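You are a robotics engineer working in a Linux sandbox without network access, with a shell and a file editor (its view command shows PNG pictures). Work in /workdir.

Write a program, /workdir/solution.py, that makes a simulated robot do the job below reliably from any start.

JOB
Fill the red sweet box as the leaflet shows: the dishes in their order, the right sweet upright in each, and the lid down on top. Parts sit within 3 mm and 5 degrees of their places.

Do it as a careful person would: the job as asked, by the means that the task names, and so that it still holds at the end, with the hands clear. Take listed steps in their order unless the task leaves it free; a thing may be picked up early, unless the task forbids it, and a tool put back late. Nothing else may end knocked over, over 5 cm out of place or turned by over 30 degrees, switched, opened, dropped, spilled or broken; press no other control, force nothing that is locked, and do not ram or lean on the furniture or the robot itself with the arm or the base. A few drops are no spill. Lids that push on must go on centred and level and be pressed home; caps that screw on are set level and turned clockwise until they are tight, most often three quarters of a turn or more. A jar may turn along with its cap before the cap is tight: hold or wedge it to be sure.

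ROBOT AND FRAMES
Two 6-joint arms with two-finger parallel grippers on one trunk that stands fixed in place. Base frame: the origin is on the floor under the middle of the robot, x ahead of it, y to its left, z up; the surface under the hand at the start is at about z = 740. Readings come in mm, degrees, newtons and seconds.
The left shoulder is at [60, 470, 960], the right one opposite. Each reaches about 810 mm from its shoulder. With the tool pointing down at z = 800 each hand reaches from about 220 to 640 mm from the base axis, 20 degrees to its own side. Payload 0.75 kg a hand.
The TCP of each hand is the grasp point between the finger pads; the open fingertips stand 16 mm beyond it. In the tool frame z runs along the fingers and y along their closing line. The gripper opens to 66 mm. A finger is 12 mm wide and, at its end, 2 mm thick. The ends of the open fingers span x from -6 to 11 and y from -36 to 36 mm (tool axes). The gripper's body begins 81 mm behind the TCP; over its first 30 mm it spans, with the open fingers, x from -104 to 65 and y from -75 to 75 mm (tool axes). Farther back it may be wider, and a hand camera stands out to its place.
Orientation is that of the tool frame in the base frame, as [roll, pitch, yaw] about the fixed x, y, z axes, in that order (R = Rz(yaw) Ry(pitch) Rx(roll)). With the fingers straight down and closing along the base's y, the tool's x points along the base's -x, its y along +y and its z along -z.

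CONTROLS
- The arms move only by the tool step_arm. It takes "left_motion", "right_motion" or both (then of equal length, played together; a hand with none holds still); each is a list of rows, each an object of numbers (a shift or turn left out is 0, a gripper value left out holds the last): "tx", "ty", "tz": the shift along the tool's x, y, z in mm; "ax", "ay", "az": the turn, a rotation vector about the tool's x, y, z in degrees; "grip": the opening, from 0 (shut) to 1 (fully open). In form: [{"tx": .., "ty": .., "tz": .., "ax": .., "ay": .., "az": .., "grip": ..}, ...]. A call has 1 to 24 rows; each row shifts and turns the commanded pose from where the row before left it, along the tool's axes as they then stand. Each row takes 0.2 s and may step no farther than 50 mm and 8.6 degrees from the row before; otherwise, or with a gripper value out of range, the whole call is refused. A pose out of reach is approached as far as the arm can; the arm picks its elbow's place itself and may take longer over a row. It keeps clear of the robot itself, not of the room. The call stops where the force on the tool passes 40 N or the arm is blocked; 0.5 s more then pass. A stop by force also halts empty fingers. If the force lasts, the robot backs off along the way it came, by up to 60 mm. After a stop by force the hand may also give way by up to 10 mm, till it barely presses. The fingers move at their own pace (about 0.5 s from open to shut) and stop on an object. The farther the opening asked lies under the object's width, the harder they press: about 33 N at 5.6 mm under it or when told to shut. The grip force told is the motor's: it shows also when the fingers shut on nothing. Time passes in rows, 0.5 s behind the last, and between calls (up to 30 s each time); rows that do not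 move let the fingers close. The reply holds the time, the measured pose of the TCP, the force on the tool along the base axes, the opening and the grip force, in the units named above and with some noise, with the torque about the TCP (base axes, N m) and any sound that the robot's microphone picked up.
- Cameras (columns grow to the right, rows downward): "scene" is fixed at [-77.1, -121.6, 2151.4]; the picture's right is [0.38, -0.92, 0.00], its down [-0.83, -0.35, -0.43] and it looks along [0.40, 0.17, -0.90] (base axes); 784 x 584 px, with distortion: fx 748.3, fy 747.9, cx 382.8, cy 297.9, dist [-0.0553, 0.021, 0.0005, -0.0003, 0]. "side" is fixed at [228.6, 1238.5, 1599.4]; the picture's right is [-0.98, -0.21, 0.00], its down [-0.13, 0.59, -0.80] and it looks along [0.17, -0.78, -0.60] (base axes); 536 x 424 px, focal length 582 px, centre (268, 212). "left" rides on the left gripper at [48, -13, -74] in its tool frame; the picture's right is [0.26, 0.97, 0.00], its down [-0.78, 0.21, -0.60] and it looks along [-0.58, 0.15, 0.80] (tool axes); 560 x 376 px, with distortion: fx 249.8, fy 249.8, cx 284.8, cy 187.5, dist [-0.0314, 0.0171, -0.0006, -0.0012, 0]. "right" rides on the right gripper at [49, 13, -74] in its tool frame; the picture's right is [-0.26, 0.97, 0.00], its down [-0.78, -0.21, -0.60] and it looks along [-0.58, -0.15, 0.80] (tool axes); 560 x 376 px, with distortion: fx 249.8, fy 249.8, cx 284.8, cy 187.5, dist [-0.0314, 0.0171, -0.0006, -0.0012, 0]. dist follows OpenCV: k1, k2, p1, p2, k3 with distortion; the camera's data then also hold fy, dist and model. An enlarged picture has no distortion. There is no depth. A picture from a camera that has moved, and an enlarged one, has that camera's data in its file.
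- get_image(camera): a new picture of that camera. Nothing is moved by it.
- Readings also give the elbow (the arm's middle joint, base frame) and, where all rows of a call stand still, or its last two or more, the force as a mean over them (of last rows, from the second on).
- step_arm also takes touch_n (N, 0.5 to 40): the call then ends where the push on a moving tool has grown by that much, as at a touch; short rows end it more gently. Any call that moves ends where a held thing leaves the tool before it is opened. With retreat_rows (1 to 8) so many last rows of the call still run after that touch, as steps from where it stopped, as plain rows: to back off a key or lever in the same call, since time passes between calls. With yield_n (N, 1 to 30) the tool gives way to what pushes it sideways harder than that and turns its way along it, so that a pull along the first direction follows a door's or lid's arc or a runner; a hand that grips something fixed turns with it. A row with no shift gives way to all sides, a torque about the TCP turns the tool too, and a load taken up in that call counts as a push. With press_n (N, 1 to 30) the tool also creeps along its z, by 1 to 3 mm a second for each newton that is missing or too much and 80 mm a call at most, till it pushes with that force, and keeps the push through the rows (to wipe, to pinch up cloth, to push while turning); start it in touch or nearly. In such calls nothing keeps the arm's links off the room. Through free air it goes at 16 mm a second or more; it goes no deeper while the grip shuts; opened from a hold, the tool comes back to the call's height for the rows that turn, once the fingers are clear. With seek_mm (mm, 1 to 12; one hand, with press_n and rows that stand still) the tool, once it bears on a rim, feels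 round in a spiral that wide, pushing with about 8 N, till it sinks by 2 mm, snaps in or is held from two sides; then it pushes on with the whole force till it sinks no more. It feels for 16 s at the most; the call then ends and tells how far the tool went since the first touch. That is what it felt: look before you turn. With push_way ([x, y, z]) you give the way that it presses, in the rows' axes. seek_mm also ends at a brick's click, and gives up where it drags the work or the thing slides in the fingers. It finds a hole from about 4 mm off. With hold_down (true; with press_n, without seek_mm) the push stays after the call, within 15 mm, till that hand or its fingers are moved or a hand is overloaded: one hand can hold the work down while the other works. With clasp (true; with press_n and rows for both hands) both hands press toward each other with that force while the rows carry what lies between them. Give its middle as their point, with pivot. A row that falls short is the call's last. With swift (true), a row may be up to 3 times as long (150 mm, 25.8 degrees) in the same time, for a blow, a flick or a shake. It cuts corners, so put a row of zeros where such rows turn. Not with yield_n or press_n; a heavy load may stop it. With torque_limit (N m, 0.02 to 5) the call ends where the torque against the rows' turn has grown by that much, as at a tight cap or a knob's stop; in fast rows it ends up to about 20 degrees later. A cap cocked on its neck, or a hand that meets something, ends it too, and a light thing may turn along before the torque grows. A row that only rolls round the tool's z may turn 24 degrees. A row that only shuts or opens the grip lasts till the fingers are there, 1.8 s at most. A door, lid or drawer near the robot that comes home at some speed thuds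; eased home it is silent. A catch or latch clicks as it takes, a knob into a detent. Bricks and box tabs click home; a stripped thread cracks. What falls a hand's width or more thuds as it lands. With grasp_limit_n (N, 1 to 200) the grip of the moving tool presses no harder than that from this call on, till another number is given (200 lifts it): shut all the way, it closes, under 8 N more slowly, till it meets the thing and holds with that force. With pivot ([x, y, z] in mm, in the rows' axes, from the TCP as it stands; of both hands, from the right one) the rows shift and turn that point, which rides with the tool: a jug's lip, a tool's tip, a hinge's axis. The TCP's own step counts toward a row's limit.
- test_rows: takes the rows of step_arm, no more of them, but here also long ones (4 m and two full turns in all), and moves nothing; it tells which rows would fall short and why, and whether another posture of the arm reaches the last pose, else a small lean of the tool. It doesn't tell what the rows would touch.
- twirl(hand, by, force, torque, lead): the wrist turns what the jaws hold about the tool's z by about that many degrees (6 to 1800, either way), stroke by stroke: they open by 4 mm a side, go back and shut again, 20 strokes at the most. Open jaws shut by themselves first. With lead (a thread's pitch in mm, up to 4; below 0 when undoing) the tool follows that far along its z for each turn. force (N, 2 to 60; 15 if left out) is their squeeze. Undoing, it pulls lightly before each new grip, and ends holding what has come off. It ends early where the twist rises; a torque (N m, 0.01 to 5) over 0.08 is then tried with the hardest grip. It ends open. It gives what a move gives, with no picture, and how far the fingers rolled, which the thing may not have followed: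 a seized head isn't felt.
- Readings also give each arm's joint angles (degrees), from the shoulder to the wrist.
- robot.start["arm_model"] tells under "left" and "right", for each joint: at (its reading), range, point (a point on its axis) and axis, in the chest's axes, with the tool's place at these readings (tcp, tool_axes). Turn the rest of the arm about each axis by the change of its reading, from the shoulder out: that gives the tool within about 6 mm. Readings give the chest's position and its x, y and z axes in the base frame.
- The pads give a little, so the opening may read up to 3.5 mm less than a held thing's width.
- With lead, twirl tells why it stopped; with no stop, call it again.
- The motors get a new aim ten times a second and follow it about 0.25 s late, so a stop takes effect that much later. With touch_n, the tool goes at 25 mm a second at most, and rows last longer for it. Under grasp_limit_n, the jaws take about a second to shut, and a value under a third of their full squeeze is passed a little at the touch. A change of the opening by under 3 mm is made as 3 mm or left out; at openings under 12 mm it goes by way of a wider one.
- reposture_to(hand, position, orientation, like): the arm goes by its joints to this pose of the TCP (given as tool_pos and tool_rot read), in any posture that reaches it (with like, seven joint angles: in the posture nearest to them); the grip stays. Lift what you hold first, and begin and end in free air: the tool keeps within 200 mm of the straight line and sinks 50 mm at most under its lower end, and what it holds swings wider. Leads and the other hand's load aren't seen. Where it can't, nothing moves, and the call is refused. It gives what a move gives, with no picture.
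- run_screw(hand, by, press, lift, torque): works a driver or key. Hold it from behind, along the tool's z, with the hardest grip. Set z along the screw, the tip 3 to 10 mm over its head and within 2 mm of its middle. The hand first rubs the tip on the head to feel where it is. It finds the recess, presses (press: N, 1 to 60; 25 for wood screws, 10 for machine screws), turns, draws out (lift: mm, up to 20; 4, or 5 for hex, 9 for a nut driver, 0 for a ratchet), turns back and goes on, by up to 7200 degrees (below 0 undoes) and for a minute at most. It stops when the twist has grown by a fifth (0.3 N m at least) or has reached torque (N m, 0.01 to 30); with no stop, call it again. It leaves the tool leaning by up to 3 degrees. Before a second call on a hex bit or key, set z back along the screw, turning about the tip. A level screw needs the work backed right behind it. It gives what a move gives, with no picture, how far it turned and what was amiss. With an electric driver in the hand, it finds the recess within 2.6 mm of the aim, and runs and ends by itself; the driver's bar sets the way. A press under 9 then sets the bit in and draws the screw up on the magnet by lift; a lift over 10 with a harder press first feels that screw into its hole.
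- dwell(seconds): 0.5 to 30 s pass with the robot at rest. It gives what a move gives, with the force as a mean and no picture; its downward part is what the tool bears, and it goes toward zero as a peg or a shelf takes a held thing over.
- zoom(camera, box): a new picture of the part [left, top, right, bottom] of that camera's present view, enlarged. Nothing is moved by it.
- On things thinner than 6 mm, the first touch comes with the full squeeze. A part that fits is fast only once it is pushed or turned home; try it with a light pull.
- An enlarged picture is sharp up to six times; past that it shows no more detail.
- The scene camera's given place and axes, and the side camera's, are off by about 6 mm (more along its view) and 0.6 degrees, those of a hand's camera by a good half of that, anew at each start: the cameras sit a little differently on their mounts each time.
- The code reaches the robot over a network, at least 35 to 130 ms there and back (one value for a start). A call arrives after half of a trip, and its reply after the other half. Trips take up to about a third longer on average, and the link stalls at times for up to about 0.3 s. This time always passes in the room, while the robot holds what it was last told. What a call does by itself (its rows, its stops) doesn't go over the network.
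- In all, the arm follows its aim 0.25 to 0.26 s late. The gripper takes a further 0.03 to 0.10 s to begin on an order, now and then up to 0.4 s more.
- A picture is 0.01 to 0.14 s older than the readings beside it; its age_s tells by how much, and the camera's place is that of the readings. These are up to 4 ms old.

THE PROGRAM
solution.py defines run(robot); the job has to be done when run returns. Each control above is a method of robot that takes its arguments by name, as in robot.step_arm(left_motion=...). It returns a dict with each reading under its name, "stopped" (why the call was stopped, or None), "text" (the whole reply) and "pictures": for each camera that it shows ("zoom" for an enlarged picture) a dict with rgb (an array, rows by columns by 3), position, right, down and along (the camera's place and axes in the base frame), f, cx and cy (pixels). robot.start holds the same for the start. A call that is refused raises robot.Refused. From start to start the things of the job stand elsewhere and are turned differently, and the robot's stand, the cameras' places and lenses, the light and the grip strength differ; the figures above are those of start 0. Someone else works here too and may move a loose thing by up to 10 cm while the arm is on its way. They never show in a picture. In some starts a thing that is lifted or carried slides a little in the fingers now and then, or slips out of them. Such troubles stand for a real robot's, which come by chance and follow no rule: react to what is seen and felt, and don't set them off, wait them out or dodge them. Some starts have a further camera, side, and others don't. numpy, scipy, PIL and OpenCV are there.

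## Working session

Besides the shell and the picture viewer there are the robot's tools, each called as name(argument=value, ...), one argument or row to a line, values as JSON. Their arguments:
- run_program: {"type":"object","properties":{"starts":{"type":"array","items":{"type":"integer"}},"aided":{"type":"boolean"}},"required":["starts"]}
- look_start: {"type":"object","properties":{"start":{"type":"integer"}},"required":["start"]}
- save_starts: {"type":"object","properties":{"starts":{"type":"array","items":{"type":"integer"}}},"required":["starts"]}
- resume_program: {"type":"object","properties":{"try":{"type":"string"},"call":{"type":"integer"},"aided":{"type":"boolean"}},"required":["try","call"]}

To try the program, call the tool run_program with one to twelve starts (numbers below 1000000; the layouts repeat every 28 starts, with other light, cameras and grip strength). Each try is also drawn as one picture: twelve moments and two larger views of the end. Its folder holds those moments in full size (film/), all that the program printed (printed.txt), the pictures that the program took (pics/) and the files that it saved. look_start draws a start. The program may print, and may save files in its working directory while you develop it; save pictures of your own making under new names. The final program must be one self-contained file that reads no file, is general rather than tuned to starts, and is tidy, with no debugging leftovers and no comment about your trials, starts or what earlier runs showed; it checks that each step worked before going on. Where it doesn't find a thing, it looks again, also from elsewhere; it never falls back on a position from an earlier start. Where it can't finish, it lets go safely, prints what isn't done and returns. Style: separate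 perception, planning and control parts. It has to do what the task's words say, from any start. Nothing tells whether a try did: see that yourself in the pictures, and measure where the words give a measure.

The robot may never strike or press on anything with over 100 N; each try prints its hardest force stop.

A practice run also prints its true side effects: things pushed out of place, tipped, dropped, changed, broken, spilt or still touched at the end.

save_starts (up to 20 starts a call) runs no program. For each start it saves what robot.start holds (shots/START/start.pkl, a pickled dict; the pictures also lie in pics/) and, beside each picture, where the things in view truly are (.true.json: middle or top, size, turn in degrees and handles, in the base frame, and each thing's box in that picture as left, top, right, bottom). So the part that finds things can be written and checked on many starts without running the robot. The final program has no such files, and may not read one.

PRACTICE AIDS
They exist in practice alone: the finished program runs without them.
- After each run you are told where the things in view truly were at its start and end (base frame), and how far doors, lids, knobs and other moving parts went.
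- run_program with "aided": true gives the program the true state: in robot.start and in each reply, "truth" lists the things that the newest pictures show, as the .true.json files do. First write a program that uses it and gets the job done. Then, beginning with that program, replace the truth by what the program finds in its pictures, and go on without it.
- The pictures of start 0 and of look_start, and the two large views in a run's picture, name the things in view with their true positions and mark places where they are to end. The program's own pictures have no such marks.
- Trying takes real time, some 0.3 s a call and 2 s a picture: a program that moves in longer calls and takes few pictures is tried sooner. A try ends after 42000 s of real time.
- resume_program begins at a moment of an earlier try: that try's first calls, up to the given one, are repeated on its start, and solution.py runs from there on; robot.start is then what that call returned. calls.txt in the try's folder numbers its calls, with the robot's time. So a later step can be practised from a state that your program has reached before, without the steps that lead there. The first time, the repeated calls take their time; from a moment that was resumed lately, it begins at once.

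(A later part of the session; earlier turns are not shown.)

```bash
cd /workdir && cat src/f_eyes.py
```

```text
# ======================================================================================
# Perception: colours, tracking known things and finding missing ones
# ======================================================================================

# Colours as differences from the table's wood: log red/green, log blue/green, log brightness.
FAN_HUES = {"pink": (0.35, 0.22), "purple": (0.25, 0.75), "blue": (-0.6, 0.6),
            "green": (-0.6, -0.38), "yellow": (0.05, -0.9), "orange": (0.36, -0.7)}
SWEET_COLOURS = {"mooncake": (0.34, -0.62, -0.72), "tea": (-0.38, -0.62, -0.55),
                 "taro": (0.24, 0.72, -0.42), "foil": (1.35, 0.2, -1.1),
                 "sesame": (0.23, -0.47, -0.38), "peach": (0.47, 0.35, -0.18),
                 "almond": (-0.06, 0.09, 0.1)}
GLARE = np.array([-0.13, 0.24])

WORK_AREA = (170.0, 890.0, -660.0, 800.0)
SEARCH_ORDER = (  # names, the turns to try, the step in mm
    (("leaflet",), np.arange(-36, 37, 1.5), 4.0), (("lid",), range(0, 60, 3), 3.0),
    (("box",), range(0, 60, 3), 3.0), (("board",), range(-27, 28), 3.0),
    (FANS, range(0, 360, 5), 2.0), (("white",), range(0, 60, 6), 2.0), (SWEETS, (0,), 1.5))
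LARGE_THINGS = ("leaflet", "lid", "box", "board")
GOOD_FIT = 0.55


def tint(log_colours):
    red, green, blue = log_colours.T
    return np.stack([red - green, blue - green, (red + green + blue) / 3], -1)


def square_root(cov):
    values, vectors = np.linalg.eigh(cov)
    return vectors * np.sqrt(np.maximum(values, 0))


def patches(rows, columns):
    """The work area in slightly overlapping pieces."""
    xs, ys = np.linspace(*WORK_AREA[:2], rows + 1), np.linspace(*WORK_AREA[2:], columns + 1)
    return [np.r_[x, y] + (-6, 6, -6, 6)
            for y, x in itertools.product(itertools.pairwise(ys), itertools.pairwise(xs))]


class Shot:
    """One picture, read against what is known of the world."""

    def __init__(self, world, camera, view):
        self.world, self.view = world, view
        self.camera = camera + " camera"
        self.hand = camera if camera in HANDS else None
        self.scores = {}

    def seen(self, name):
        return self.scores.get(name, 0) > GOOD_FIT

    def places(self):
        """The known things that may be in the picture, in the camera's frame."""
        to_camera = inverse(self.world.place(self.camera))
        places = {name: to_camera @ self.world.place(name) for name in self.world.things}
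        return {name: place for name, place in places.items()
                if self.view.shows(apply(place, SHAPES[name].faces.mean(1)), -200).any()}

    def blockers(self, places):
        faces = {name: apply(place, SHAPES[name].faces) for name, place in places.items()}
        if self.hand:
            faces[self.hand] = apply(self.world.place(self.hand, self.camera),
                                     Fingers(self.world.openings[self.hand], 1.8).faces)
        return faces

    def edges(self, name, place, blockers):
        others = [faces for other, faces in blockers.items() if other != name]
        return visible_edges(self.view, SHAPES[name], place, others)

    def spread(self, name, size):
        floor = np.repeat((1.0, min(2.0, 60 / size)), 3)
        return square_root(2 * self.world.doubt(name, self.camera) + np.diag(floor ** 2))

    def take_in(self, name, fit, edges, coarseness=1.0, gate=np.inf):
        """Hands a fit to the filter, with the errors that all its edges have in common."""
        place, slopes = self.world.relation(name, self.camera)
        points = apply(fit.place, edges[0])
        middle, size = points.mean(0), max(norm(points.std(0)), 3.0)
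        across = coarseness * np.hypot(0.12, 0.2 * norm(middle) / self.view.f)
        common = np.c_[np.diag(np.repeat((across, np.degrees(across / size)), 3)),
                       np.r_[middle * across / size, 0, 0, 0]]
        basis, rows = np.linalg.qr(fit.slopes)
        common = rows @ carry_twist(middle, fit.place[:3, 3]) @ common
        misses = rows @ twist_between(place, fit.place) + basis.T @ fit.misses
        return self.world.update(rows @ slopes, misses, np.eye(6) + common @ common.T, gate)

    def study_fingers(self):
        shape, place = Fingers(self.world.openings[self.hand]), self.world.place(self.hand, self.camera)
        edges = visible_edges(self.view, shape, place)
        fit = Fit(self.view, edges, place, self.spread(self.hand, 200))
        if fit.score > GOOD_FIT:
            self.take_in(self.hand, fit, edges)
        self.scores[self.hand] = fit.score

    def align(self):
        """Finds the camera's place from all things at once, where it is still unsure."""
        places = self.places()
        blockers = self.blockers(places)
        found = {name: self.edges(name, place, blockers) for name, place in places.items()
                 if self.world.parents[name] not in HANDS}
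        if sum(len(edges[0]) for edges in found.values()) < 40:
            return
        anchor = max(found, key=lambda name: len(found[name][0]))
        into = {name: inverse(places[anchor]) @ places[name] for name in found}
        edges = (np.vstack([apply(into[name], found[name][0]) for name in found]),
                 np.vstack([found[name][1] @ into[name][:3, :3].T for name in found]))
        spread = self.spread(anchor, 200)
        if pixel_spread(self.view, edges, places[anchor], spread) > 10:
            fit = Fit(self.view, edges, places[anchor], spread)
            if fit.score > 0.45:
                self.take_in(anchor, fit, edges, coarseness=8.0)

    def track(self, name, blockers):
        place = self.world.place(name, self.camera)
        edges = self.edges(name, place, blockers)
        if len(edges[0]) < (8 if name in SWEETS else 14):
            return
        if np.median(apply(place, edges[0])[:, 2]) > (1.6 if self.hand else 3.0) * self.view.f:
            return
        fit = Fit(self.view, edges, place, self.spread(name, SHAPES[name].radius))
        self.scores[name] = fit.score
        coarseness = 1.0 if name in DISHES + ("box", "lid") else 2.5
        if self.seen(name) and not self.take_in(name, fit, edges, coarseness, gate=30):
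            if fit.score < 0.7:
                self.scores[name] = 0.0
                return
            self.world.loosen(name, (2, 2, 1, 1, 1, 2))
            if self.hand:
                self.world.loosen(self.hand, DRIFT)
            self.take_in(name, fit, edges, coarseness)

    def study(self, names=None):
        """Refines the places of the known things, and of the camera with them."""
        if self.hand:
            self.align()
        places = self.places()
        blockers = self.blockers(places)
        for name in sorted(places, key=lambda n: (n in SWEETS, n in ("board", "leaflet"),
                                                  norm(places[n][:3, 3]) / SHAPES[n].radius)):
            if name in (names or places) and self.world.parents[name] in (None, "box", self.hand):
                self.track(name, blockers)
        return self

    def wood(self):
        x0, x1, y0, y1 = WORK_AREA
        spots = np.mgrid[x0:x1:8, y0:y1:8, TABLE_Z:TABLE_Z + 1].reshape(3, -1).T
        points = apply(inverse(self.world.place(self.camera)), spots)
        shown = self.view.shows(points)
        bare = shown.copy()
        for name in self.world.things:
            bare &= self.world.beyond_outline(name, spots) > 12
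        if "board" in self.world.things:
            bare &= self.world.beyond_table(spots) < -8
        columns, rows = self.view.pixels(points[bare if bare.sum() > 20 else shown]).astype(int).T
        return np.median(tint(self.view.log[rows, columns]), axis=0)

    def likeness(self, names, place):
        """For each of these names, from 0 to 1, how well the colours at this place suit it."""
        shape = SHAPES[names[0]]
        patch = circle(10).corners(z=4) if names[0] in SWEETS else shape.outline.corners(3, shape.top)
        colours = tint(self.view.colours_within(apply(place, patch))) - self.wood
        if len(colours) < 20:
            return [0.0] * len(names)
        if names[0] in SWEETS:
            known = np.array([SWEET_COLOURS[name] for name in names])
            slack = (0.04, 0.06, 0.2) + np.abs(known) * (0.15, 0.15, 0.0)
            return 1 / (1 + (((colours.mean(0) - known) / slack) ** 2).sum(1) / 6)
        hues = colours[:, :2]
        glare = np.clip(hues @ GLARE / (GLARE @ GLARE), 0, 1)
        vivid = norm(hues - np.outer(glare, GLARE), axis=1) > 0.15
        if names[0] in FANS:
            votes = (hues[vivid] @ unit([FAN_HUES[name] for name in FANS]).T).argmax(1)
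            return [np.sum(votes == FANS.index(name)) / max(len(votes), 0.15 * len(hues))
                    for name in names]
        if names[0] in ("white", "board"):
            return [min(1.0, 1.3 * np.mean(~vivid & (glare > 0.2)))]
        return [1.0]

    def is_vacant(self, name, place):
        """Whether a missing thing could lie here, with the known things where they are."""
        world, spot = self.world, place[:3, 3]
        if "board" in world.things and world.beyond_table(spot) > 0:
            return False
        holders = ("board", "box") + DISHES * (name in SWEETS) + SWEETS * (name not in SWEETS)
        return all(world.beyond_outline(other, spot) > 8 for other in world.things
                   if other not in holders and world.parents[other] not in HANDS)

    def sightings(self, names, yaws, step, area):
        """Looks for things of one kind in an area: gives merit, name and pose of each match."""
        camera = self.world.place(self.camera)
        blockers = self.blockers(self.places())
        spread = both_axes(camera[:3, :3].T) * (step, step, 2, 0.5, 0.5, 2)
        spots = sweep_table(self.view, camera, SHAPES[names[0]], list(yaws), step, area)
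        spots = (spot for spot in spots if self.is_vacant(names[0], spot))
        for spot in itertools.islice(spots, 12):
            for name, likeness in zip(names, self.likeness(names, inverse(camera) @ spot)):
                place = inverse(camera) @ self.world.resting(name, spot)[1]
                edges = self.edges(name, place, blockers) if likeness > 0.3 else ((),)
                if len(edges[0]) >= (10 if name in SWEETS else 30):
                    fit = Fit(self.view, edges, place, spread)
                    if fit.score > GOOD_FIT:
                        yield fit.score * likeness, name, camera @ fit.place


class Eyes:
    def __init__(self, robot, world):
        self.robot, self.world = robot, world
        self.lenses = {}
        for camera in ("scene",) + HANDS:
            view = View(robot.get_image(camera=camera)["pictures"][camera])
            self.lenses[camera] = view
            if camera in HANDS:
                mount = inverse(told_tool_pose(robot.start, camera)) @ view.told_pose
                world.put(camera + " camera", camera, mount, (5, 4, 7, 0.4, 0.4, 0.4))
            else:
                world.put("scene camera", None, view.told_pose, (7, 7, 14, 0.6, 0.6, 0.6))

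    def shoot(self, camera, points=None):
        """A picture, enlarged round these points (base frame) if any are given."""
        if points is not None:
            lens = self.lenses[camera]
            pixels = lens.pixels(apply(inverse(self.world.place(camera + " camera")), points))
            low, high = np.clip((pixels.min(0), pixels.max(0)), 0, lens.size)
            size = lens.size * max(*((high - low) / lens.size), 1 / 6)
            if size[0] < 0.9 * lens.size[0]:
                low = np.clip((low + high - size) / 2, 0, lens.size - size)
                reply = self.robot.zoom(camera=camera, box=[int(v) for v in (*low, *(low + size))])
                return Shot(self.world, camera, View(reply["pictures"]["zoom"]))
        return Shot(self.world, camera, View(self.robot.get_image(camera=camera)["pictures"][camera]))

    def look(self, camera, name=None, margin=15.0):
        """Studies a picture of the camera, enlarged round the thing if one is named."""
        if name is None:
            return self.shoot(camera).study()
        shape = SHAPES[name]
        corners = np.vstack([shape.outline.corners(-margin, z) for z in (-shape.waist, shape.top)])
        return self.shoot(camera, apply(self.world.place(name), corners)).study()

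    def look_at_fingers(self, hand):
        self.shoot(hand).study_fingers()
        tips = list(itertools.product((-14, 16), (-46, 46), (-10, 20)))
        self.shoot(hand, apply(self.world.place(hand), tips)).study_fingers()

    def discover(self, wanted, shots):
        """Adds those of the wanted things that show in the shots, each given with its area."""
        for group, yaws, step in SEARCH_ORDER:
            names = [name for name in group if name in wanted and name not in self.world.things]
            if not names:
                continue
            found = [(*sighting, shot) for shot, area in shots
                     for sighting in shot.sightings(names, yaws, step, area)]
            for _, name, place, shot in sorted(found, key=lambda sighting: -sighting[0]):
                if name not in self.world.things and shot.is_vacant(name, place):
                    self.settle(name, place, 25.0)
                    if not shot.study([name]).seen(name):
                        self.world.forget(name)

    def settle(self, name, place, doubt):
        """Notes a thing as resting about at this place."""
        parent, rest = self.world.resting(name, place)
        sigmas = (doubt, doubt, 0.15, 0.1, 0.1, 2.0)
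        if name in SWEETS:
            near_board = -8 < self.world.beyond_outline("board", rest[:3, 3]) < 22
            sigmas = (doubt, doubt, 2.5 if near_board else 0.7, 2.0, 2.0, 0.0)
        elif parent or name == "leaflet":
            sigmas = (doubt, doubt, 2.0, 2.0, 2.0, 2.0)
        self.world.put(name, parent, inverse(self.world.place(parent)) @ rest, sigmas)

    def review(self, wanted, shots):
        """Drops those of the wanted things that have gone, and looks for all that are missing."""
        for shot, _ in shots:
            shot.study()
        for name in wanted:
            scores = [shot.scores[name] for shot, _ in shots if name in shot.scores]
            if scores and max(scores) < GOOD_FIT:
                self.world.forget(name)
        self.discover(wanted, shots)

    def survey(self, wanted):
        """Goes over the table with the scene camera: as a whole, then enlarged piece by piece."""
        self.review([name for name in wanted if name in LARGE_THINGS], [(self.shoot("scene"), WORK_AREA)])
        tiles = []
        for x0, x1, y0, y1 in patches(3, 5):
            corners = itertools.product((x0 - 50, x1 + 50), (y0 - 50, y1 + 50), [TABLE_Z + 15])
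            tiles.append((self.shoot("scene", list(corners)), (x0, x1, y0, y1)))
        self.review([name for name in wanted if name not in LARGE_THINGS], tiles)
```

```bash
cd /workdir && cat src/g_planning.py src/h_control.py
```

```text
# ======================================================================================
# Planning: grips, stances, stopovers and paths
# ======================================================================================

DOWNWARD = about(1, 180)
Handling = collections.namedtuple("Handling", "width approach release force drops hover tolerance")
Move = collections.namedtuple("Move", "cost hand grip goal")
Goal = collections.namedtuple("Goal", "parent local")  # a pose in the box's frame, or the base's


def handling(name):
    """The gripped width, the openings before and after, the squeeze, the heights from which
    the thing may be let go, and how high over that and how finely it is lined up."""
    if name in SWEETS:
        width = SHAPES[name].width
        return Handling(width, width + 14, width + 4, 3.0, (2.0, 3.5, 5.0, 7.0, 9.0), 0.0, 0.7)
    if name == "lid":
        return Handling(2 * KNOB_RADIUS, 44.0, 36.0, 200.0, (0.0,), 11.0, 0.7)
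    return Handling(4.2 if name == "box" else DISH_WALL, 20.0, 13.0, 200.0, (0.5,), 14.0, 1.2)


def grip_at(point, angle, tilt, depth):
    """The tool pose that has this point between the pads, that far behind the fingertips.
    The tool leans in the plane of the given heading, with its camera on the upper side."""
    rotation = about(2, angle) @ DOWNWARD @ about(1, tilt)
    return pose(point - rotation @ (3.2, 0, 16 - depth), rotation)


def tilt_cost(tilt):
    return (tilt / (30 if tilt > 0 else 14)) ** 2


def wall_grips(outline, thickness, height, walls):
    corners = outline.corners(thickness / 2, height)
    for wall in walls:
        a, b = corners[wall], corners[(wall + 1) % len(corners)]
        along = unit(b - a)
        for offset, flip, tilt in itertools.product((-24, -12, 0, 12, 24), (0, 180),
                                                    (-22, -12, 0, 12, 24, 34, 42)):
            if abs(offset) < norm(b - a) / 2 - 12:
                point = (a + b) / 2 + along * offset + UP * 4 * abs(np.sin(np.radians(tilt)))
                angle = np.degrees(np.arctan2(along[1], along[0])) + flip
                yield grip_at(point, angle, tilt, 0), tilt_cost(tilt) + (offset / 25) ** 2


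@functools.cache
def grips(name):
    """Tool poses in the thing's frame, each with a cost; its symmetric copies are left out."""
    shape = SHAPES[name]
    if name in SWEETS:
        point, depth = (UP * 0, 4.0) if shape.ball else (UP * 2.5, 1.5)
        return [(grip_at(point, 0, tilt, depth), tilt_cost(tilt))
                for tilt in (-10, 0, 10, 20, 28, 35, 41, 46)]
    if name == "lid":
        return [(grip_at(UP * KNOB_MIDDLE, angle, tilt, 7), tilt_cost(tilt))
                for angle in range(0, 60, 10) for tilt in (0, 15, 28, 38, 46, 52)]
    if name == "box":
        return list(wall_grips(shape.outline, 4.2, 10.5, (0,)))
    return list(wall_grips(shape.outline, DISH_WALL, 14.0, (0, 1, 3) if name in FANS else (0,)))


@functools.cache
def copies(name):
    """The turns about its own axis that leave a thing the same."""
    angles = np.arange(0, 360, SHAPES[name].symmetry or 7.5)
    return np.array([pose(rotation=about(2, angle)) for angle in angles])


@functools.cache
def gripper_points(opening):
    """Points on the gripper in the tool frame, and the room that each needs."""
    sections = np.array(Fingers.SECTIONS)
    fingers = []
    for z in (16, 13, 10, 7, 4, 1, -2, -6, -10, -16, -24, -34, -50):
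        x0, x1, y0, y1 = (np.interp(z, sections[:, 4], column) for column in sections.T[:4])
        fingers += [(x, side * (opening / 2 + y), z) for side in (-1, 1)
                    for x in (x0, (x0 + x1) / 2, x1) for y in (y0, y1)]
    body = [*itertools.product((-104, -80, -55), (-25, 0, 25), [-92]),
            *itertools.product((-30, 0, 30), (-75, -50, -25, 25, 50, 75), [-76]),
            *itertools.product((45, 65), (-25, 0, 25), [-67])]
    return np.array(fingers + body, float), np.repeat((0.0, 6.0), (len(fingers), len(body)))


class Planner:
    def __init__(self, world):
        self.world = world

    def obstacles(self, *besides):
        return [name for name in self.world.things
                if name not in besides and self.world.parents[name] not in HANDS]

    def posture_costs(self, hand, tools):
        joints = self.world.joints_for(hand, tools)
        spare = np.minimum(joints - JOINT_LOW, JOINT_HIGH - joints)
        costs = 1.5 * np.exp(-np.maximum(spare, 0) / 8).sum(1)
        return np.where(spare.min(1) < 0, np.inf, costs), joints

    def room(self, name, place, tools, opening):
        """The room left round the gripper at each tool pose, with the thing at this place."""
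        points, needed = gripper_points(round(opening))
        points = apply(tools, points)
        free = self.world.clearance(points, self.obstacles(name))
        if name not in SWEETS:
            free = np.minimum(free, SHAPES[name].distance(apply(inverse(place), points)))
        return (free - needed).min(1)

    def stance_costs(self, hand, name, place, held, opening, drops=(0.0,)):
        """For each symmetric copy of a grip on the thing at this place: the cost, the joints,
        and the height above the place that the gripper has to keep."""
        tools = place @ copies(name) @ held
        costs, joints = self.posture_costs(hand, tools)
        tight = np.full((len(drops), len(tools)), np.inf)
        usable = np.flatnonzero(np.isfinite(costs))
        for row, drop in zip(tight, drops if len(usable) else ()):
            room = self.room(name, shifted(place, UP * drop), shifted(tools[usable], UP * drop), opening)
            row[usable] = np.where(room > 0.2, 4 * np.exp(-np.abs(room) / 1.3), np.inf) + (drop / 4) ** 2
        return costs + tight.min(0), joints, np.array(drops)[tight.argmin(0)]

    def approach_opening(self, name):
        tight = self.world.parents[name] == "box"
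        return handling(name).release + 1 if tight else handling(name).approach

    def pick_costs(self, hand, name, place, grip):
        return self.stance_costs(hand, name, place, grip, self.approach_opening(name))[:2]

    def place_costs(self, hand, name, goal, grip):
        how = handling(name)
        return self.stance_costs(hand, name, self.pose_of(goal), grip, how.release, how.drops)

    def pose_of(self, goal):
        return self.world.place(goal.parent) @ goal.local

    @staticmethod
    def swing_cost(name, one, other):
        """Loosely held things swing in the fingers when the wrist rolls far."""
        return ((one[..., 5] - other[..., 5]) / (250 if name in DISHES else 110)) ** 2

    def direct_move(self, name, place, goal, hands=HANDS):
        """The best way for one hand to bring the thing from this place to the goal."""
        best = Move(np.inf, None, None, goal)
        for hand, (grip, cost) in itertools.product(hands, sorted(grips(name), key=lambda g: g[1])):
            if cost >= best.cost or not all(self.may_reach(hand, p) for p in (place, self.pose_of(goal))):
                continue
            placing, there, _ = self.place_costs(hand, name, goal, grip)
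            if cost + placing.min() >= best.cost:
                continue
            picking, here = self.pick_costs(hand, name, place, grip)
            total = cost + picking + (placing + self.swing_cost(name, here[:, None], there)).min(1)
            total += np.abs(here[:, 5] - self.world.joints(hand)[5]) / 1500
            if total.min() < best.cost:
                best = Move(total.min(), hand, copies(name)[total.argmin()] @ grip, goal)
        return best

    @staticmethod
    def may_reach(hand, place):
        return norm((place[:3, 3] - SHOULDER[hand])[:2]) < 800

    def free_spots(self, name, hands):
        """Level spots for setting the thing down, those that suit these hands first."""
        world, radius = self.world, SHAPES[name].radius
        x0, x1, y0, y1 = WORK_AREA
        spots = np.mgrid[x0:x1:6, y0:y1:6, TABLE_Z + 4:TABLE_Z + 5].reshape(3, -1).T
        free = np.min([world.beyond_outline(other, spots) for other in self.obstacles(name, "board")], 0)
        past_board = world.beyond_outline("board", spots)
        level = (past_board > radius + 6) | ((past_board < -18) & (name in SWEETS)) | (name == "lid")
        gap = 12 if name == "lid" else 30
        spots = spots[level & (free > radius + gap) & (world.beyond_table(spots) < -45)]
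        spans = np.array([norm((spots - SHOULDER[hand])[:, :2], axis=1) for hand in hands])
        spots = spots[np.argsort(np.abs(spans - 480).max(0))]
        while len(spots):
            yield spots[0]
            spots = spots[norm(spots - spots[0], axis=1) > 50]

    def stopovers(self, name, hands, count):
        shape = SHAPES[name]
        yaws = range(0, 360, 45) if name in FANS else (0,)
        for spot, yaw in itertools.product(itertools.islice(self.free_spots(name, hands), count), yaws):
            yield Goal(*self.world.resting(name, shape.standing(*spot[:2], yaw)))

    def next_move(self, name, goal):
        """The first move of the best route to the goal, which may lead over a stopover on the
        table. The cost is that of the whole route."""
        place = self.world.place(name)
        best = self.direct_move(name, place, goal)
        detour = 3.5
        for stopover in self.stopovers(name, HANDS, 4) if best.cost > detour + 1 else ():
            second = self.direct_move(name, stopover.local, goal)
            if second.cost + detour < best.cost:
                first = self.direct_move(name, place, stopover)
                if first.cost + second.cost + detour < best.cost:
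                    best = first._replace(cost=first.cost + second.cost + detour)
        return best

    def box_shift(self, hand, span):
        """The clear slide that brings the box nearest to this distance from a shoulder, and
        by how much nearer."""
        world, box = self.world, self.world.place("box")
        lengths = np.arange(0, 200, 5.0)
        shifts = np.array([np.outer(lengths, heading(angle)) for angle in range(0, 360, 5)])
        rims = apply(box, SHAPES["box"].rim) + shifts[:, :, None]
        free = np.min([world.beyond_outline(name, rims).min(-1) for name in world.children(None)
                       if name != "box"] + [-world.beyond_table(rims).max(-1)], axis=0)
        clear = np.logical_and.accumulate(free > np.minimum(9, free[:, :1] - 0.5), axis=1)
        excess = np.maximum(norm((box[:3, 3] + shifts - SHOULDER[hand])[..., :2], axis=-1) - span, 0)
        best = np.unravel_index(np.where(clear, excess + 0.2 * lengths, np.inf).argmin(), clear.shape)
        return shifts[best], excess[0, 0] - excess[best]

    def box_handle(self, shift):
        """The wall by which to slide the box: its own, or that of a dish that sits in it."""
        world, best = self.world, (None, Move(np.inf, None, None, None))
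        handles = ["box"] + [name for name in world.children("box") if name in FANS]
        for name, hand in itertools.product(handles, HANDS):
            for grip, cost in grips(name):
                tools = world.place(name) @ copies(name) @ grip
                lever = (tools[:, :3, 3] - world.place("box")[:3, 3])[:, :2]
                total = cost + (name != "box") + 6 * (1 - unit(lever) @ unit(shift[:2]))
                total += self.posture_costs(hand, shifted(tools, shift))[0]
                if total.min() < best[1].cost:
                    total += self.pick_costs(hand, name, world.place(name), grip)[0]
                if total.min() < best[1].cost:
                    best = name, Move(total.min(), hand, copies(name)[total.argmin()] @ grip, None)
        return best

    def landing(self, hand, name, goal):
        """The goal, turned and raised to suit the way in which the thing is held."""
        costs, joints, drops = self.place_costs(hand, name, goal, self.world.place(hand, name))
        costs = costs + self.swing_cost(name, joints, self.world.joints(hand))
        best = costs.argmin()
        if np.isinf(costs[best]):
            return None
        return goal._replace(local=shifted(goal.local @ copies(name)[best], UP * drops[best]))

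    def swept_points(self, hand):
        points = [gripper_points(round(self.world.openings[hand]))[0]]
        points += [apply(self.world.place(name, hand), SHAPES[name].rim)
                   for name in self.world.children(hand)]
        return np.vstack(points)

    def path(self, hand, end, margin=22.0):
        """Joints from here to the end, raised and drawn in where things are in the way."""
        world, start = self.world, self.world.joints(hand)
        shares = np.linspace(0, 1, 2 + int(np.max(np.abs(end - start) / (3, 4, 6, 8, 8, 10))))
        tools = [world.tool_at(hand, start + (end - start) * share) for share in shares]
        heights = np.interp(shares, (0, 1), (tools[0][2, 3], tools[-1][2, 3]))
        bumps = np.minimum(1, 5 * np.minimum(shares, 1 - shares))[:, None]
        sags = np.outer(np.maximum(heights - [tool[2, 3] for tool in tools], 0), UP)
        inward = unit([(SHOULDER[hand] - tool[:3, 3]) * (1, 1, 0) for tool in tools])
        points = np.array([apply(tool, self.swept_points(hand)) for tool in tools])
        best = np.inf, sags
        for lift, pull in itertools.product((0, 25, 55, 90), (0, 50, 110, 180)):
            shifts = sags + bumps * (UP * lift + inward * pull)
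            free = world.clearance(points + shifts[:, None], self.obstacles()).min(1)
            cost = lift + pull + 3 * np.square(np.maximum(margin - free, 0)).sum()
            best = min(best, (cost, shifts), key=lambda choice: choice[0])
        path = np.array([world.joints_within_reach(hand, shifted(*pair)) for pair in zip(tools, best[1])])
        straight = start + np.outer(shares, end - start)
        path = straight + wrap(path - straight)
        return np.vstack([np.clip(path[1:-1], JOINT_LOW - 5, JOINT_HIGH + 3), end])


# ======================================================================================
# Control: moving the soft arms to where the fingers truly have to be
# ======================================================================================

FULL_OPENING = 66.0
ROW_KEYS = ("tx", "ty", "tz", "ax", "ay", "az")


class Setback(Exception):
    """A step did not work out; the job goes on from what is seen next."""


class JointLag:
    """How far each joint stays behind its command: a sag, and friction against its motion."""

    FRICTION = np.array([0.35, 0.7, 0.4, 0.1, 0.1, 0.1])
    SCATTER = np.array([0.6, 0.6, 0.6, 0.13, 0.13, 0.13])  # of the tool, from move to move

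    def __init__(self):
        self.values = np.r_[0, -0.6, 0.25, 0, 0, 0, self.FRICTION]
        self.cov = np.diag(np.r_[[0.4] * 6, 0.25 * self.FRICTION]) ** 2

    def scatter(self, joints):
        root = np.linalg.solve(joint_slopes(*forward(joints)), np.diag(self.SCATTER))
        return root @ root.T + np.eye(6) * 0.05 ** 2

    def lead(self, ways):
        return self.values[:6] + ways * self.values[6:]

    def learn(self, lag, ways, moved, scatter):
        """Takes in the lag at the end of a move, of joints that ran or should have run."""
        self.cov += np.diag(np.r_[[1.0] * 6, self.FRICTION ** 2 / 3]) * 0.0003 * (1 + norm(moved))
        ran = moved * np.sign(ways) > 0.06
        telling = ran | ((np.abs(ways) == 1) & ((lag - self.lead(ways)) * ways > 0))
        rows = np.c_[np.eye(6), np.diag(np.sign(ways))][telling]
        gain = np.linalg.solve(rows @ self.cov @ rows.T + scatter[telling][:, telling], rows @ self.cov).T
        self.values += gain @ np.clip(lag[telling] - rows @ self.values, -1.5, 1.5)
        self.cov -= gain @ rows @ self.cov
        self.values[6:] = np.clip(self.values[6:], 0.4 * self.FRICTION, 2 * self.FRICTION)


class Arm:
    def __init__(self, robot, world, hand):
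        self.robot, self.world, self.hand = robot, world, hand
        self.aim = world.joints(hand)
        self.lag = JointLag()

    @property
    def tool(self):
        return self.world.place(self.hand)

    @property
    def opening(self):
        return self.world.openings[self.hand]

    def rows_to(self, aim):
        step = inverse(forward(self.aim)[0]) @ forward(aim)[0]
        shift, rotation = step[:3, 3], turn_vector(step[:3, :3])
        if norm(shift) > 49 or norm(rotation) > 8.5:
            return self.rows_to((self.aim + aim) / 2) + self.rows_to(aim)
        self.aim = aim
        return [dict(zip(ROW_KEYS, np.r_[shift, rotation].tolist()))]

    def play(self, rows, **options):
        for first in range(0, len(rows), 24):
            reply = self.robot.step_arm(**{self.hand + "_motion": rows[first:first + 24]}, **options)
            self.world.read(reply)
            if reply["stopped"]:
                self.aim = self.world.joints(self.hand)
                self.lag = JointLag()
                raise Setback(f"the {self.hand} arm {reply['stopped']}")

    def grip(self, opening, **options):
        self.play([{"grip": opening / FULL_OPENING}], **options)

    def follow(self, path, pace, opening=None, learn=True):
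        """Runs along joint readings at this many mm a row, easing in and out."""
        path = np.vstack([self.world.joints(self.hand), path])
        tools = [forward(joints)[0] for joints in path]
        twists = np.array([twist_between(a, b) for a, b in itertools.pairwise(tools)])
        effort = np.maximum(norm(twists[:, :3], axis=1), 5 * norm(twists[:, 3:], axis=1)) / pace
        effort = np.r_[0, np.cumsum(effort)]
        count = np.arange(int(effort[-1] + 1.3 + min(effort[-1], 1.7)))
        speeds = np.minimum(1, np.minimum(0.4 + 0.4 * count, 0.12 * 2.5 ** count[::-1].clip(0, 3)))
        marks = np.r_[0, np.cumsum(speeds)] / speeds.sum() * effort[-1]
        wanted = np.array([np.interp(marks, effort, joint) for joint in path.T]).T
        scatter = self.lag.scatter(path[-1])
        firmness = np.minimum(1, np.ptp(path, axis=0) / np.sqrt(0.4 * np.diag(scatter)))
        ways = np.sign(np.diff(wanted, axis=0)) * firmness
        rows = [row for aim in wanted[1:] + self.lag.lead(ways) for row in self.rows_to(aim)]
        if opening is not None and abs(opening - self.opening) > 1.5:
            rows[0]["grip"] = opening / FULL_OPENING
        self.play(rows)
        if learn:
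            joints = self.world.joints(self.hand)
            self.lag.learn(self.aim - joints, ways[-1], joints - path[0], scatter)

    def line(self, tool, pace=12.0, opening=None, learn=True):
        """Goes straight to a pose of the tool."""
        start, twist = self.tool, twist_between(self.tool, tool)
        shares = np.linspace(0, 1, 2 + int(norm(twist[:3]) / 25))[1:]
        path = [self.world.joints_within_reach(self.hand, twisted(start, twist * share))
                for share in shares]
        if np.abs(path[-1] - self.world.joints(self.hand)).max() > 90:
            raise Setback(f"the {self.hand} wrist is at the end of its range")
        self.follow(path, pace, opening, learn)

    def miss(self, tool):
        twist = twist_between(self.tool, tool)
        return max(norm(twist[:3] * (1, 1, 0.5)), norm(twist[3:]))

    def settle(self, tool, tolerance, opening=None):
        """Goes to a pose, and again till the readings agree."""
        for _ in range(5):
            if self.miss(tool) < tolerance and opening is None:
                return
            self.line(tool, opening=opening)
            opening = None
```

```bash
cd /workdir && cat src/i_skills.py src/j_job.py; cat dev/debug.py dev/build.sh dev/lib.py dev/ed.py dev/lg.sh
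```

```text
# ======================================================================================
# Control: picking, placing and sliding, each checked by the hand's camera
# ======================================================================================

PARKED = {hand: backward(pose(heading(angle) * 280 + UP * 40, about(2, angle) @ DOWNWARD))
          for hand, angle in zip(HANDS, (-82, 82))}
ASIDE = {"left": 5.0, "right": 12.0}
LOOKING_HEIGHT = 52.0


def backed_off(tool, distance):
    return tool @ pose((0, 0, -distance))


class Skills:
    def __init__(self, robot):
        self.world = World()
        self.world.read(robot.start)
        self.eyes = Eyes(robot, self.world)
        self.planner = Planner(self.world)
        self.arms = {hand: Arm(robot, self.world, hand) for hand in HANDS}

    def park(self, hands=HANDS[::-1]):
        for hand in hands:
            if np.abs(self.world.joints(hand) - PARKED[hand]).max() > 6:
                self.arms[hand].follow(self.planner.path(hand, PARKED[hand]), 40)

    def travel(self, hand, tool, opening=None):
        self.park([other for other in HANDS if other != hand])
        joints = np.clip(self.world.joints_within_reach(hand, tool), JOINT_LOW - 6, JOINT_HIGH + 4)
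        pace = 28 if self.world.children(hand) else 40
        self.arms[hand].follow(self.planner.path(hand, joints), pace, opening)

    def survey(self):
        """Looks the table over from above. A hand that holds something stays over the table."""
        self.park([hand for hand in HANDS if not self.world.children(hand)])
        wanted = list(SHAPES)
        for hand in HANDS:
            if self.world.children(hand):
                self.arms[hand].follow(self.planner.path(hand, np.r_[ASIDE[hand], self.world.joints(hand)[1:]]), 28)
                wanted = ["box"]
        self.eyes.survey(wanted)

    def tour(self, name):
        """Looks for a thing with the hands' cameras, piece by piece of the table."""
        for area in patches(3, 6):
            spot = np.array([area[:2].mean(), area[2:].mean(), TABLE_Z])
            hand = HANDS[int(spot[1] < 0)]
            if name not in self.world.things and not self.world.children(hand):
                self.travel(hand, self.viewpoint(hand, spot, 0, 0, 190), FULL_OPENING)
                self.eyes.discover([name], [(self.eyes.look(hand), area)])

    def viewpoint(self, hand, spot, roll, tilt, distance):
        outward = (spot - SHOULDER[hand]) * (1, 1, 0)
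        angle = np.degrees(np.arctan2(outward[1], outward[0])) + roll
        return grip_at(spot, angle, tilt, 0) @ pose((0.25 * distance, 0, -distance))

    def calibrate(self, hand):
        """Learns the arm's errors from views of the known things in varied postures."""
        spots = sorted((self.world.place(name)[:3, 3] for name in self.world.children(None)
                        if name in ("box", "lid") + FANS),
                       key=lambda spot: abs(norm((spot - SHOULDER[hand])[:2]) - 520))
        spots = [spot for spot in spots[:3] if norm((spot - SHOULDER[hand])[:2]) < 700] or spots[:1]
        postures = ((0, 0), (-70, 0), (-130, 30), (70, 0), (130, 30))
        for (roll, tilt), spot in zip(postures, itertools.cycle(spots)):
            self.travel(hand, self.viewpoint(hand, spot, roll, tilt, 150), FULL_OPENING)
            if roll in (0, 70):
                self.eyes.look_at_fingers(hand)
            self.eyes.look(hand)

    def confirm(self, hand, *names):
        """Looks at the things with the hand's camera; gives those that it cannot make out."""
        shot = self.eyes.look(hand)
        for name in names:
            if not shot.seen(name):
                self.world.loosen(name, (5, 5, 3, 4, 4, 6))
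                shot.study([name])
        return [name for name in names if not shot.seen(name)]

    def require(self, hand, name):
        if self.confirm(hand, name):
            self.world.forget(name)
            raise Setback(f"{name} is not where it was")

    def reach_for(self, name, move):
        """Brings the open fingers round the thing."""
        world, arm = self.world, self.arms[move.hand]
        planned = world.place(name) @ move.grip
        top = world.place(name)[2, 3] + max(top for _, top, _ in SHAPES[name].prisms)
        if world.parents[name] == "box":
            top = max(top, TABLE_Z + BOX_FLOOR + FAN_DISH.top)
        above = (top + 9 - apply(planned, (0, 0, 16))[2]) / -planned[2, 2]
        self.travel(move.hand, backed_off(planned, above + 45), FULL_OPENING)
        for distance, opening in ((above, self.planner.approach_opening(name)), (0, None)):
            self.require(move.hand, name)
            tool = world.place(name) @ move.grip
            if norm(twist_between(planned, tool)) > 14:
                raise Setback(f"{name} has moved")
            if not distance:
                arm.settle(backed_off(tool, above), 2.5)
            arm.settle(backed_off(tool, distance), 4.0 if distance else 1.2, opening)

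    def pick(self, name, move):
        world, arm, how = self.world, self.arms[move.hand], handling(name)
        self.reach_for(name, move)
        arm.grip(0, grasp_limit_n=how.force)
        if not self.is_gripped(move.hand, name):
            opening = arm.opening
            arm.grip(self.planner.approach_opening(name), grasp_limit_n=200)
            world.loosen(name, (4, 4, 1, 1, 1, 5))
            raise Setback(f"the fingers shut to {opening} mm on {name}")
        world.hand_over(name, move.hand, (2, 2, 2, 3, 3, 3))

    def is_gripped(self, hand, name):
        width = handling(name).width
        return max(width - 6, 1.0) < self.arms[hand].opening < width + 3

    def check_hold(self, hand, name, *landmarks):
        """Sees how the thing sits in the fingers; tells whether the landmarks show, too."""
        self.world.loosen(name, (0.7, 0.5, 0.7, 1, 1, 1))
        unseen = self.confirm(hand, name, *landmarks)
        if name in unseen or not self.is_gripped(hand, name):
            raise Setback(f"{name} is not between the fingers")
        return not unseen

    def place(self, hand, name, goal):
        """Carries the held thing to the goal and sets it down there."""
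        world, arm, how = self.world, self.arms[hand], handling(name)
        far = norm((self.planner.pose_of(goal) - world.place(name))[:3, 3]) > 8
        if far:
            arm.line(shifted(arm.tool, UP * max(15, TABLE_Z + LOOKING_HEIGHT - world.place(name)[2, 3] + SHAPES[name].waist)))
        self.check_hold(hand, name)
        landing = self.planner.landing(hand, name, goal)
        if landing is None:
            raise Setback(f"{name} cannot be set down as it is held")

        def tool(height):
            return shifted(self.planner.pose_of(landing), UP * height) @ world.place(hand, name)

        if far:
            self.travel(hand, tool(LOOKING_HEIGHT))
            if goal.parent:
                world.loosen("box", (0.5, 0.5, 0, 0, 0, 0.3))
            if not self.check_hold(hand, name, *self.landmarks(name, goal)):
                world.forget("box")
                raise Setback("the box is not where it was")
            arm.settle(tool(LOOKING_HEIGHT - 15), 3.0)
        for _ in range(4 if goal.parent else 0):
            arm.settle(tool(how.hover), how.tolerance)
            self.check_hold(hand, name)
            if arm.miss(tool(how.hover)) < how.tolerance + 1:
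                break
        arm.settle(tool(how.hover), how.tolerance if goal.parent else 3.0)
        if how.hover:
            arm.line(tool(0), pace=5, learn=False)
        self.let_go(hand, name)
        self.require(hand, name)

    def landmarks(self, name, goal):
        if goal.parent is None or name == "lid":
            return []
        return [DISH_OF.get(name, "box")]

    def let_go(self, hand, name):
        world, arm = self.world, self.arms[hand]
        self.eyes.settle(name, world.place(name), 2.0)
        arm.grip(handling(name).release, grasp_limit_n=200)
        for other in ("box", DISH_OF.get(name)):
            if world.parents[name] == "box" and other in world.things:
                world.loosen(other, (0.6, 0.6, 0, 0, 0, 0.4))
        self.withdraw(hand)

    def withdraw(self, hand):
        arm = self.arms[hand]
        arm.line(shifted(arm.tool, UP * 30))
        arm.line(backed_off(arm.tool, 25), opening=FULL_OPENING)

    def slide_box(self, handle, move, shift):
        world, arm = self.world, self.arms[move.hand]
        self.reach_for(handle, move)
        arm.grip(0, grasp_limit_n=200)
        start = arm.tool
        arm.line(shifted(start, shift + UP), pace=8, learn=False)
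        arm.grip(handling(handle).release)
        slid = shifted(world.place("box"), (arm.tool[:3, 3] - start[:3, 3]) * (1, 1, 0))
        world.put("box", None, slid, (5, 5, 0.15, 0.1, 0.1, 3))
        self.withdraw(move.hand)
        self.require(move.hand, "box")


# ======================================================================================
# The job
# ======================================================================================

STEPS = DISHES + SWEETS + ("lid",)
MOST_TRIES = 9


class Job(Skills):
    def __init__(self, robot):
        super().__init__(robot)
        self.tries = collections.Counter()

    def first_slot(self):
        """The green dish's slot: where it sits, or else that on the near left."""
        for slot in range(6) if "green" in self.world.children("box") else ():
            if norm(twist_between(slot_pose(slot), self.world.place("green", "box"))) < 10:
                return slot
        return round((yaw_of(self.world.place("box")) - 30) / 60)

    def goal(self, name):
        if name in SWEETS:
            dish = DISH_OF[name]
            spot = self.goal(dish).local[:3, 3]
            if dish in self.world.things:
                spot[:2] += np.clip(self.world.place(dish, "box")[:2, 3] - spot[:2], -1, 1) / 2
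            return Goal("box", pose(spot + UP * (DISH_FLOOR + SHAPES[name].waist)))
        if name in FANS:
            return Goal("box", slot_pose(self.first_slot() + FANS.index(name)))
        return Goal("box", pose(UP * (BOX_FLANGE if name == "lid" else BOX_FLOOR)))

    def offset(self, name):
        place = inverse(self.goal(name).local) @ self.world.place(name, "box")
        return np.r_[place[:3, 3], tilt_of(place), wrap(yaw_of(place), SHAPES[name].symmetry or 1e-6)]

    def is_done(self, name):
        if name not in self.world.children("box"):
            return False
        x, y, z, tilt, yaw = self.offset(name)
        if name in SWEETS:
            return np.hypot(x, y) < min(1.5 + 0.2 * self.tries[name], 2.8) and z < 3
        return np.hypot(x, y) < 2.4 and z < 2.0 and tilt < 3.5 and abs(yaw) < 4

    def find(self, name):
        for look in (self.survey, self.survey, functools.partial(self.tour, name)):
            if name not in self.world.things:
                look()
        if name not in self.world.things:
            raise Setback(f"{name} is nowhere to be seen")

    def unload(self, hand, name, wanted):
        """Sets down what the hand still holds: in its place if that is wanted and within reach."""
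        goals = itertools.chain([self.goal(name)] if wanted else [], self.planner.stopovers(name, [hand], 6))
        for goal in goals:
            if self.planner.landing(hand, name, goal):
                return self.place(hand, name, goal)
        raise Setback(f"there is no place for {name}")

    def draw_box(self):
        shift, gain = self.planner.box_shift("left", 510)
        span = norm((self.world.place("box")[:3, 3] - SHOULDER["left"])[:2])
        if span > 540 and (gain > 60 or span - gain < 530):
            handle, move = self.planner.box_handle(shift)
            if handle:
                self.slide_box(handle, move, shift)

    def step(self, name):
        self.find("box")
        for hand in HANDS:
            for held in self.world.children(hand):
                return self.unload(hand, held, held == name)
        self.find(name)
        if self.is_done(name):
            return
        if name != "lid":
            self.draw_box()
        move = self.planner.next_move(name, self.goal(name))
        if move.hand is None:
            raise Setback(f"there is no way to move {name}")
        self.pick(name, move)
        self.place(move.hand, name, move.goal)

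    def recover(self):
        for hand, arm in self.arms.items():
            for name in self.world.children(hand):
                arm.grip(0)
                if not self.is_gripped(hand, name):
                    self.world.forget(name)
            if arm.tool[2, 3] < TABLE_Z + 85:
                arm.line(shifted(arm.tool, UP * (TABLE_Z + 95 - arm.tool[2, 3])))

    def undone(self):
        return [name for name in STEPS if not self.is_done(name)]

    def do(self):
        self.survey()
        for hand in HANDS[::-1]:
            self.calibrate(hand)
        while self.undone() and self.tries[self.undone()[0]] < MOST_TRIES:
            name = self.undone()[0]
            try:
                self.step(name)
            except Setback as setback:
                print(setback)
                self.recover()
            self.tries[name] += 1
        self.park()
        print("Not done:", self.undone())


def run(robot):
    Job(robot).do()


# ---------------------------------------------------------------- development harness
import pickle, time, traceback
np.set_printoptions(precision=1, suppress=True, linewidth=200)
_D = dict(n=0, t=0, calls=[], truth={}, job=None, last=None, ncall=0)
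_LOG = open('log.txt', 'w')
def log(*a): print(f"{_D['t']:6.1f} c{_D['ncall']}", *a, file=_LOG, flush=True)
_KEY={'lacquer sweet box':'box','sweet box lid':'lid','small mooncake':'mooncake','green tea cake':'tea','red foil sweet':'foil','long sweet board':'board'}
class _Robot:
    def __init__(s, r): s.r = r; s.start = r.start; s.Refused = r.Refused; _D['last'] = {k: v for k, v in r.start.items() if k not in ('pictures', 'arm_model')}
    def __getattr__(s, name):
        def call(**k):
            r = getattr(s.r, name)(**k); _D['ncall'] += 1
            for t in r.get('truth') or (): _D['truth'][_KEY.get(t['name'], t['name'].split()[0])] = t
            if 'left_tool_pos' in r:
                _D['t'] = r['t']; _D['last'] = {a: b for a, b in r.items() if a not in ('pictures', 'truth')}
                extra = [l for l in r['text'].split('\n') if not l.startswith(('t:', 'left_', 'right_', 'chest', 'left joints allow', 'right joints allow')) and l.strip()]
                if extra: log('   !!', ' | '.join(extra)[:200])
            return r
        return call
def _wrap(cls, name, before=None, after=None):
    f = getattr(cls, name)
    def g(self, *a, **k):
        if before: before(self, *a, **k)
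        r = f(self, *a, **k)
        if after: after(self, r, *a, **k)
        return r
    setattr(cls, name, g)
def _shot(self, shot, camera, points=None):
    _D['n'] += 1; shot.n = f"p{_D['n']:03d}"; v = shot.view
    cv2.imwrite(shot.n + '.jpg', v.rgb[:, :, ::-1], [cv2.IMWRITE_JPEG_QUALITY, 96, cv2.IMWRITE_JPEG_SAMPLING_FACTOR, cv2.IMWRITE_JPEG_SAMPLING_FACTOR_444])
    shot.meta = dict(camera=camera, f=v.f, cx=v.centre[0], cy=v.centre[1], position=v.told_pose[:3, 3], right=v.told_pose[:3, 0], down=v.told_pose[:3, 1], along=v.told_pose[:3, 2], read=_D['last'], truth=dict(_D['truth']), before=_dump(self.world))
    pickle.dump(shot.meta, open(shot.n + '.pkl', 'wb'))
def _dump(w): return dict(nodes={k: dict(vars(n)) for k, n in w.nodes.items()}, parents=dict(w.parents), spans=dict(w.spans), cov=w.cov.astype(np.float32), openings=dict(w.openings))
def _studied(self, r, *a):
    if not hasattr(self, 'n'): return
    self.meta['after'] = {k: self.world.place(k, self.camera) for k in self.world.things + list(HANDS)}; self.meta['scores'] = dict(self.scores)
    pickle.dump(self.meta, open(self.n + '.pkl', 'wb'))
    if self.scores and self.hand: log('   ', self.n, self.camera[0], ' '.join(f'{k}{int(100 * v)}' for k, v in self.scores.items()))
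_wrap(Eyes, 'shoot', after=_shot); _wrap(Shot, 'study', after=_studied); _wrap(Shot, 'study_fingers', after=_studied)
def _follow0(self, path, pace, *a, **k): self._q0 = self.world.joints(self.hand); self._lag0 = self.lag.values.copy(); self._aim0 = self.aim
def _follow(self, r, path, pace, *a, **k): _D['calls'].append(dict(hand=self.hand, q0=self._q0, want=np.array(path[-1]), q=self.world.joints(self.hand), aim=self.aim, aim0=self._aim0, lag=self._lag0, pace=pace, t=_D['t']))
_wrap(Arm, 'follow', _follow0, _follow)
_wrap(Arm, 'line', after=lambda s, r, tool, *a, **k: log('      line z', round(tool[2, 3] - 740, 1), 'miss', twist_between(tool, s.tool), 'F', _D['last'][s.hand + '_ft_force']))
_wrap(Arm, 'grip', after=lambda s, r, o, **k: log('   grip', round(o, 1), k, '->', s.opening, _D['last'][s.hand + '_gripper_force']))
def _tilt(g): return int(round(np.degrees(np.arcsin(g[2, 0]))))
def _pick0(s, name, move): s._grip = move.grip; log('PICK', name, move.hand, 'tilt', _tilt(move.grip), 'cost', round(move.cost, 1), 'to', move.goal.parent or move.goal.local[:2, 3], 'at', s.world.place(name)[:3, 3], 'lean', round(tilt_of(s.world.place(name))), 'TRUE', _D['truth'].get(name, {}).get('centre'), _D['truth'].get(name, {}).get('tilt'))
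_wrap(Skills, 'pick', _pick0)
_wrap(Skills, 'check_hold', after=lambda s, r, hand, name, *a: log('   held', name, 'vs plan', twist_between(inverse(s._grip), s.world.place(name, hand)), 'open', s.world.openings[hand]))
def _true(name):
    T = _D['truth']
    if name not in T or 'box' not in T: return ''
    b, t = T['box'], T[name]; d = about(2, -b['yaw']) @ (np.array(t['centre']) - b['centre'])
    return f"TRUE r={norm(d[:2]):.1f} a={wrap(np.degrees(np.arctan2(d[1], d[0])) - 30, 60):.1f} foot={t['foot_top_z']} tilt={t['tilt']} yaw={wrap(t['yaw'] - b['yaw'], 60):.0f}"
_wrap(Skills, 'place', after=lambda s, r, hand, name, goal: log('PLACED', name, (s.offset(name), _true(name)) if goal.parent else twist_between(goal.local, s.world.place(name))))
_wrap(Skills, 'slide_box', lambda s, h, m, sh: log('SLIDE', h, m.hand, sh, s.world.place('box')[:3, 3], round(yaw_of(s.world.place('box')), 1)), lambda s, r, *a: log('SLID', s.world.place('box')[:3, 3], round(yaw_of(s.world.place('box')), 1)))
_wrap(Skills, 'survey', after=lambda s, r, *a, **k: log('SURVEY', f"p{_D['n']:03d}", 'missing', [k for k in SHAPES if k not in s.world.things]))
_wrap(Setback, '__init__', lambda s, m: log('SETBACK', m))
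_wrap(Skills, '__init__', lambda s, r: _D.update(job=s))
_run = run
def run(robot):
    t0 = time.time()
    try: _run(_Robot(robot)); _D['job'].eyes.look('scene', 'box')
    except Exception: log(traceback.format_exc()); print(traceback.format_exc()[-600:])
    log('END real', round(time.time() - t0), 'cpu', round(time.process_time())); pickle.dump(_D['calls'], open('moves.pkl', 'wb'))
#!/bin/bash
cd /workdir; if [ "$1" = final ]; then cat src/*.py > solution.py; else cat src/*.py $1 dev/debug.py > solution.py; fi; python -m py_compile solution.py && wc -l solution.py
import glob, pickle, json, sys, time
sys.path.insert(0,'/workdir/dev'); from mont import mont
for _f in sorted(glob.glob('/workdir/src/*.py')): exec(compile(open(_f).read(),_f,'exec'))
np.set_printoptions(precision=2, suppress=True, linewidth=200)
KEY={'lacquer sweet box':'box','sweet box lid':'lid','small mooncake':'mooncake','green tea cake':'tea','red foil sweet':'foil','long sweet board':'board'}
def key(n): return KEY.get(n,n.split()[0])
def truth(s):
    T={}
    for f in glob.glob(f'/workdir/shots/{s}/pics/*.true.json'):
        for t in json.load(open(f))['things']: T[key(t['name'])]=t
    return T
def start(s): return pickle.load(open(f'/workdir/shots/{s}/start.pkl','rb'))
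def load(f):
    d=pickle.load(open(f+'.pkl','rb')); d['rgb']=cv2.imread(f+'.png')[:,:,::-1].copy(); return d
def canvas(view,s=2): return cv2.resize((255*(view.rgb[:,:,::-1]/255.)**.75).astype(np.uint8),None,fx=s,fy=s,interpolation=cv2.INTER_CUBIC)
def draw(view,C,s=2,im=None,col=(255,255,0),text=None):
    if im is None: im=canvas(view,s)
    uv=(view.pixels(C)+.5)*s-.5
    for u,v in uv: cv2.circle(im,(int(u*8),int(v*8)),11,col,-1,cv2.LINE_AA,3)
    if text and len(uv): cv2.putText(im,text,tuple(int(a) for a in uv.mean(0)),0,.45,col,1,cv2.LINE_AA)
    return im
def shot_of(run, n):
    f=sorted(glob.glob(f'/workdir/runs/{run}*'))[0]+f'/p{int(n):03d}'
    d=pickle.load(open(f+'.pkl','rb')); d['rgb']=cv2.imread(f+'.jpg')[:,:,::-1].copy()
    w=World(); b=d['before']; w.nodes={}
    for k,v in b['nodes'].items():
        n=Linkage() if 'weights' in v else Rigid(None); vars(n).update(v); w.nodes[k]=n
    w.parents=dict(b['parents']); w.spans=dict(b['spans']); w.cov=b['cov'].astype(float); w.openings=dict(b['openings'])
    for k,v in b.get('extra',{}).items(): setattr(w,k,v)
    s=Shot(w,d['camera'],View(d)); s.meta=d
    return s
def overlay(s, places=None, names=None, scale=2):
    places=places or {k:s.world.place(k,s.camera) for k in s.world.things}
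    places={k:p for k,p in places.items() if k in SHAPES}
    bl=s.blockers(places); im=canvas(s.view,scale)
    for k,p in places.items():
        if names and k not in names: continue
        e=s.edges(k,p,bl)
        if len(e[0]): draw(s.view,apply(p,e[0]),scale,im,(0,0,255) if k=='box' else (255,255,0))
    return im
import glob
def sub(mod,a,b,n=1):
    f=glob.glob(f'/workdir/src/{mod}_*.py')[0]; s=open(f).read()
    assert s.count(a)==n,(mod,a[:60],s.count(a)); open(f,'w').write(s.replace(a,b))
def between(mod,a,b,new):
    f=glob.glob(f'/workdir/src/{mod}_*.py')[0]; s=open(f).read()
    assert s.count(a)==1,(mod,a[:60],s.count(a)); i=s.index(a); j=s.index(b,i+1) if b else len(s); open(f,'w').write(s[:i]+new+s[j:])
#!/bin/bash
# lg.sh run [from to]: summary, or all lines within a time window
f=$(ls -d /workdir/runs/$1* | head -1)/log.txt
if [ -z "$2" ]; then grep -E "PICK|PLACED|SLID|SURVEY|SETBACK|END|!!|Error|File" $f; else awk -v a=$2 -v b=$3 '$1+0>=a && $1+0<=b' $f; fi | sed -E "s/array//; s/ +/ /g; s/\.0([],])/\1/g; s/[()']//g" | uniq -f2 | cut -c1-200
```

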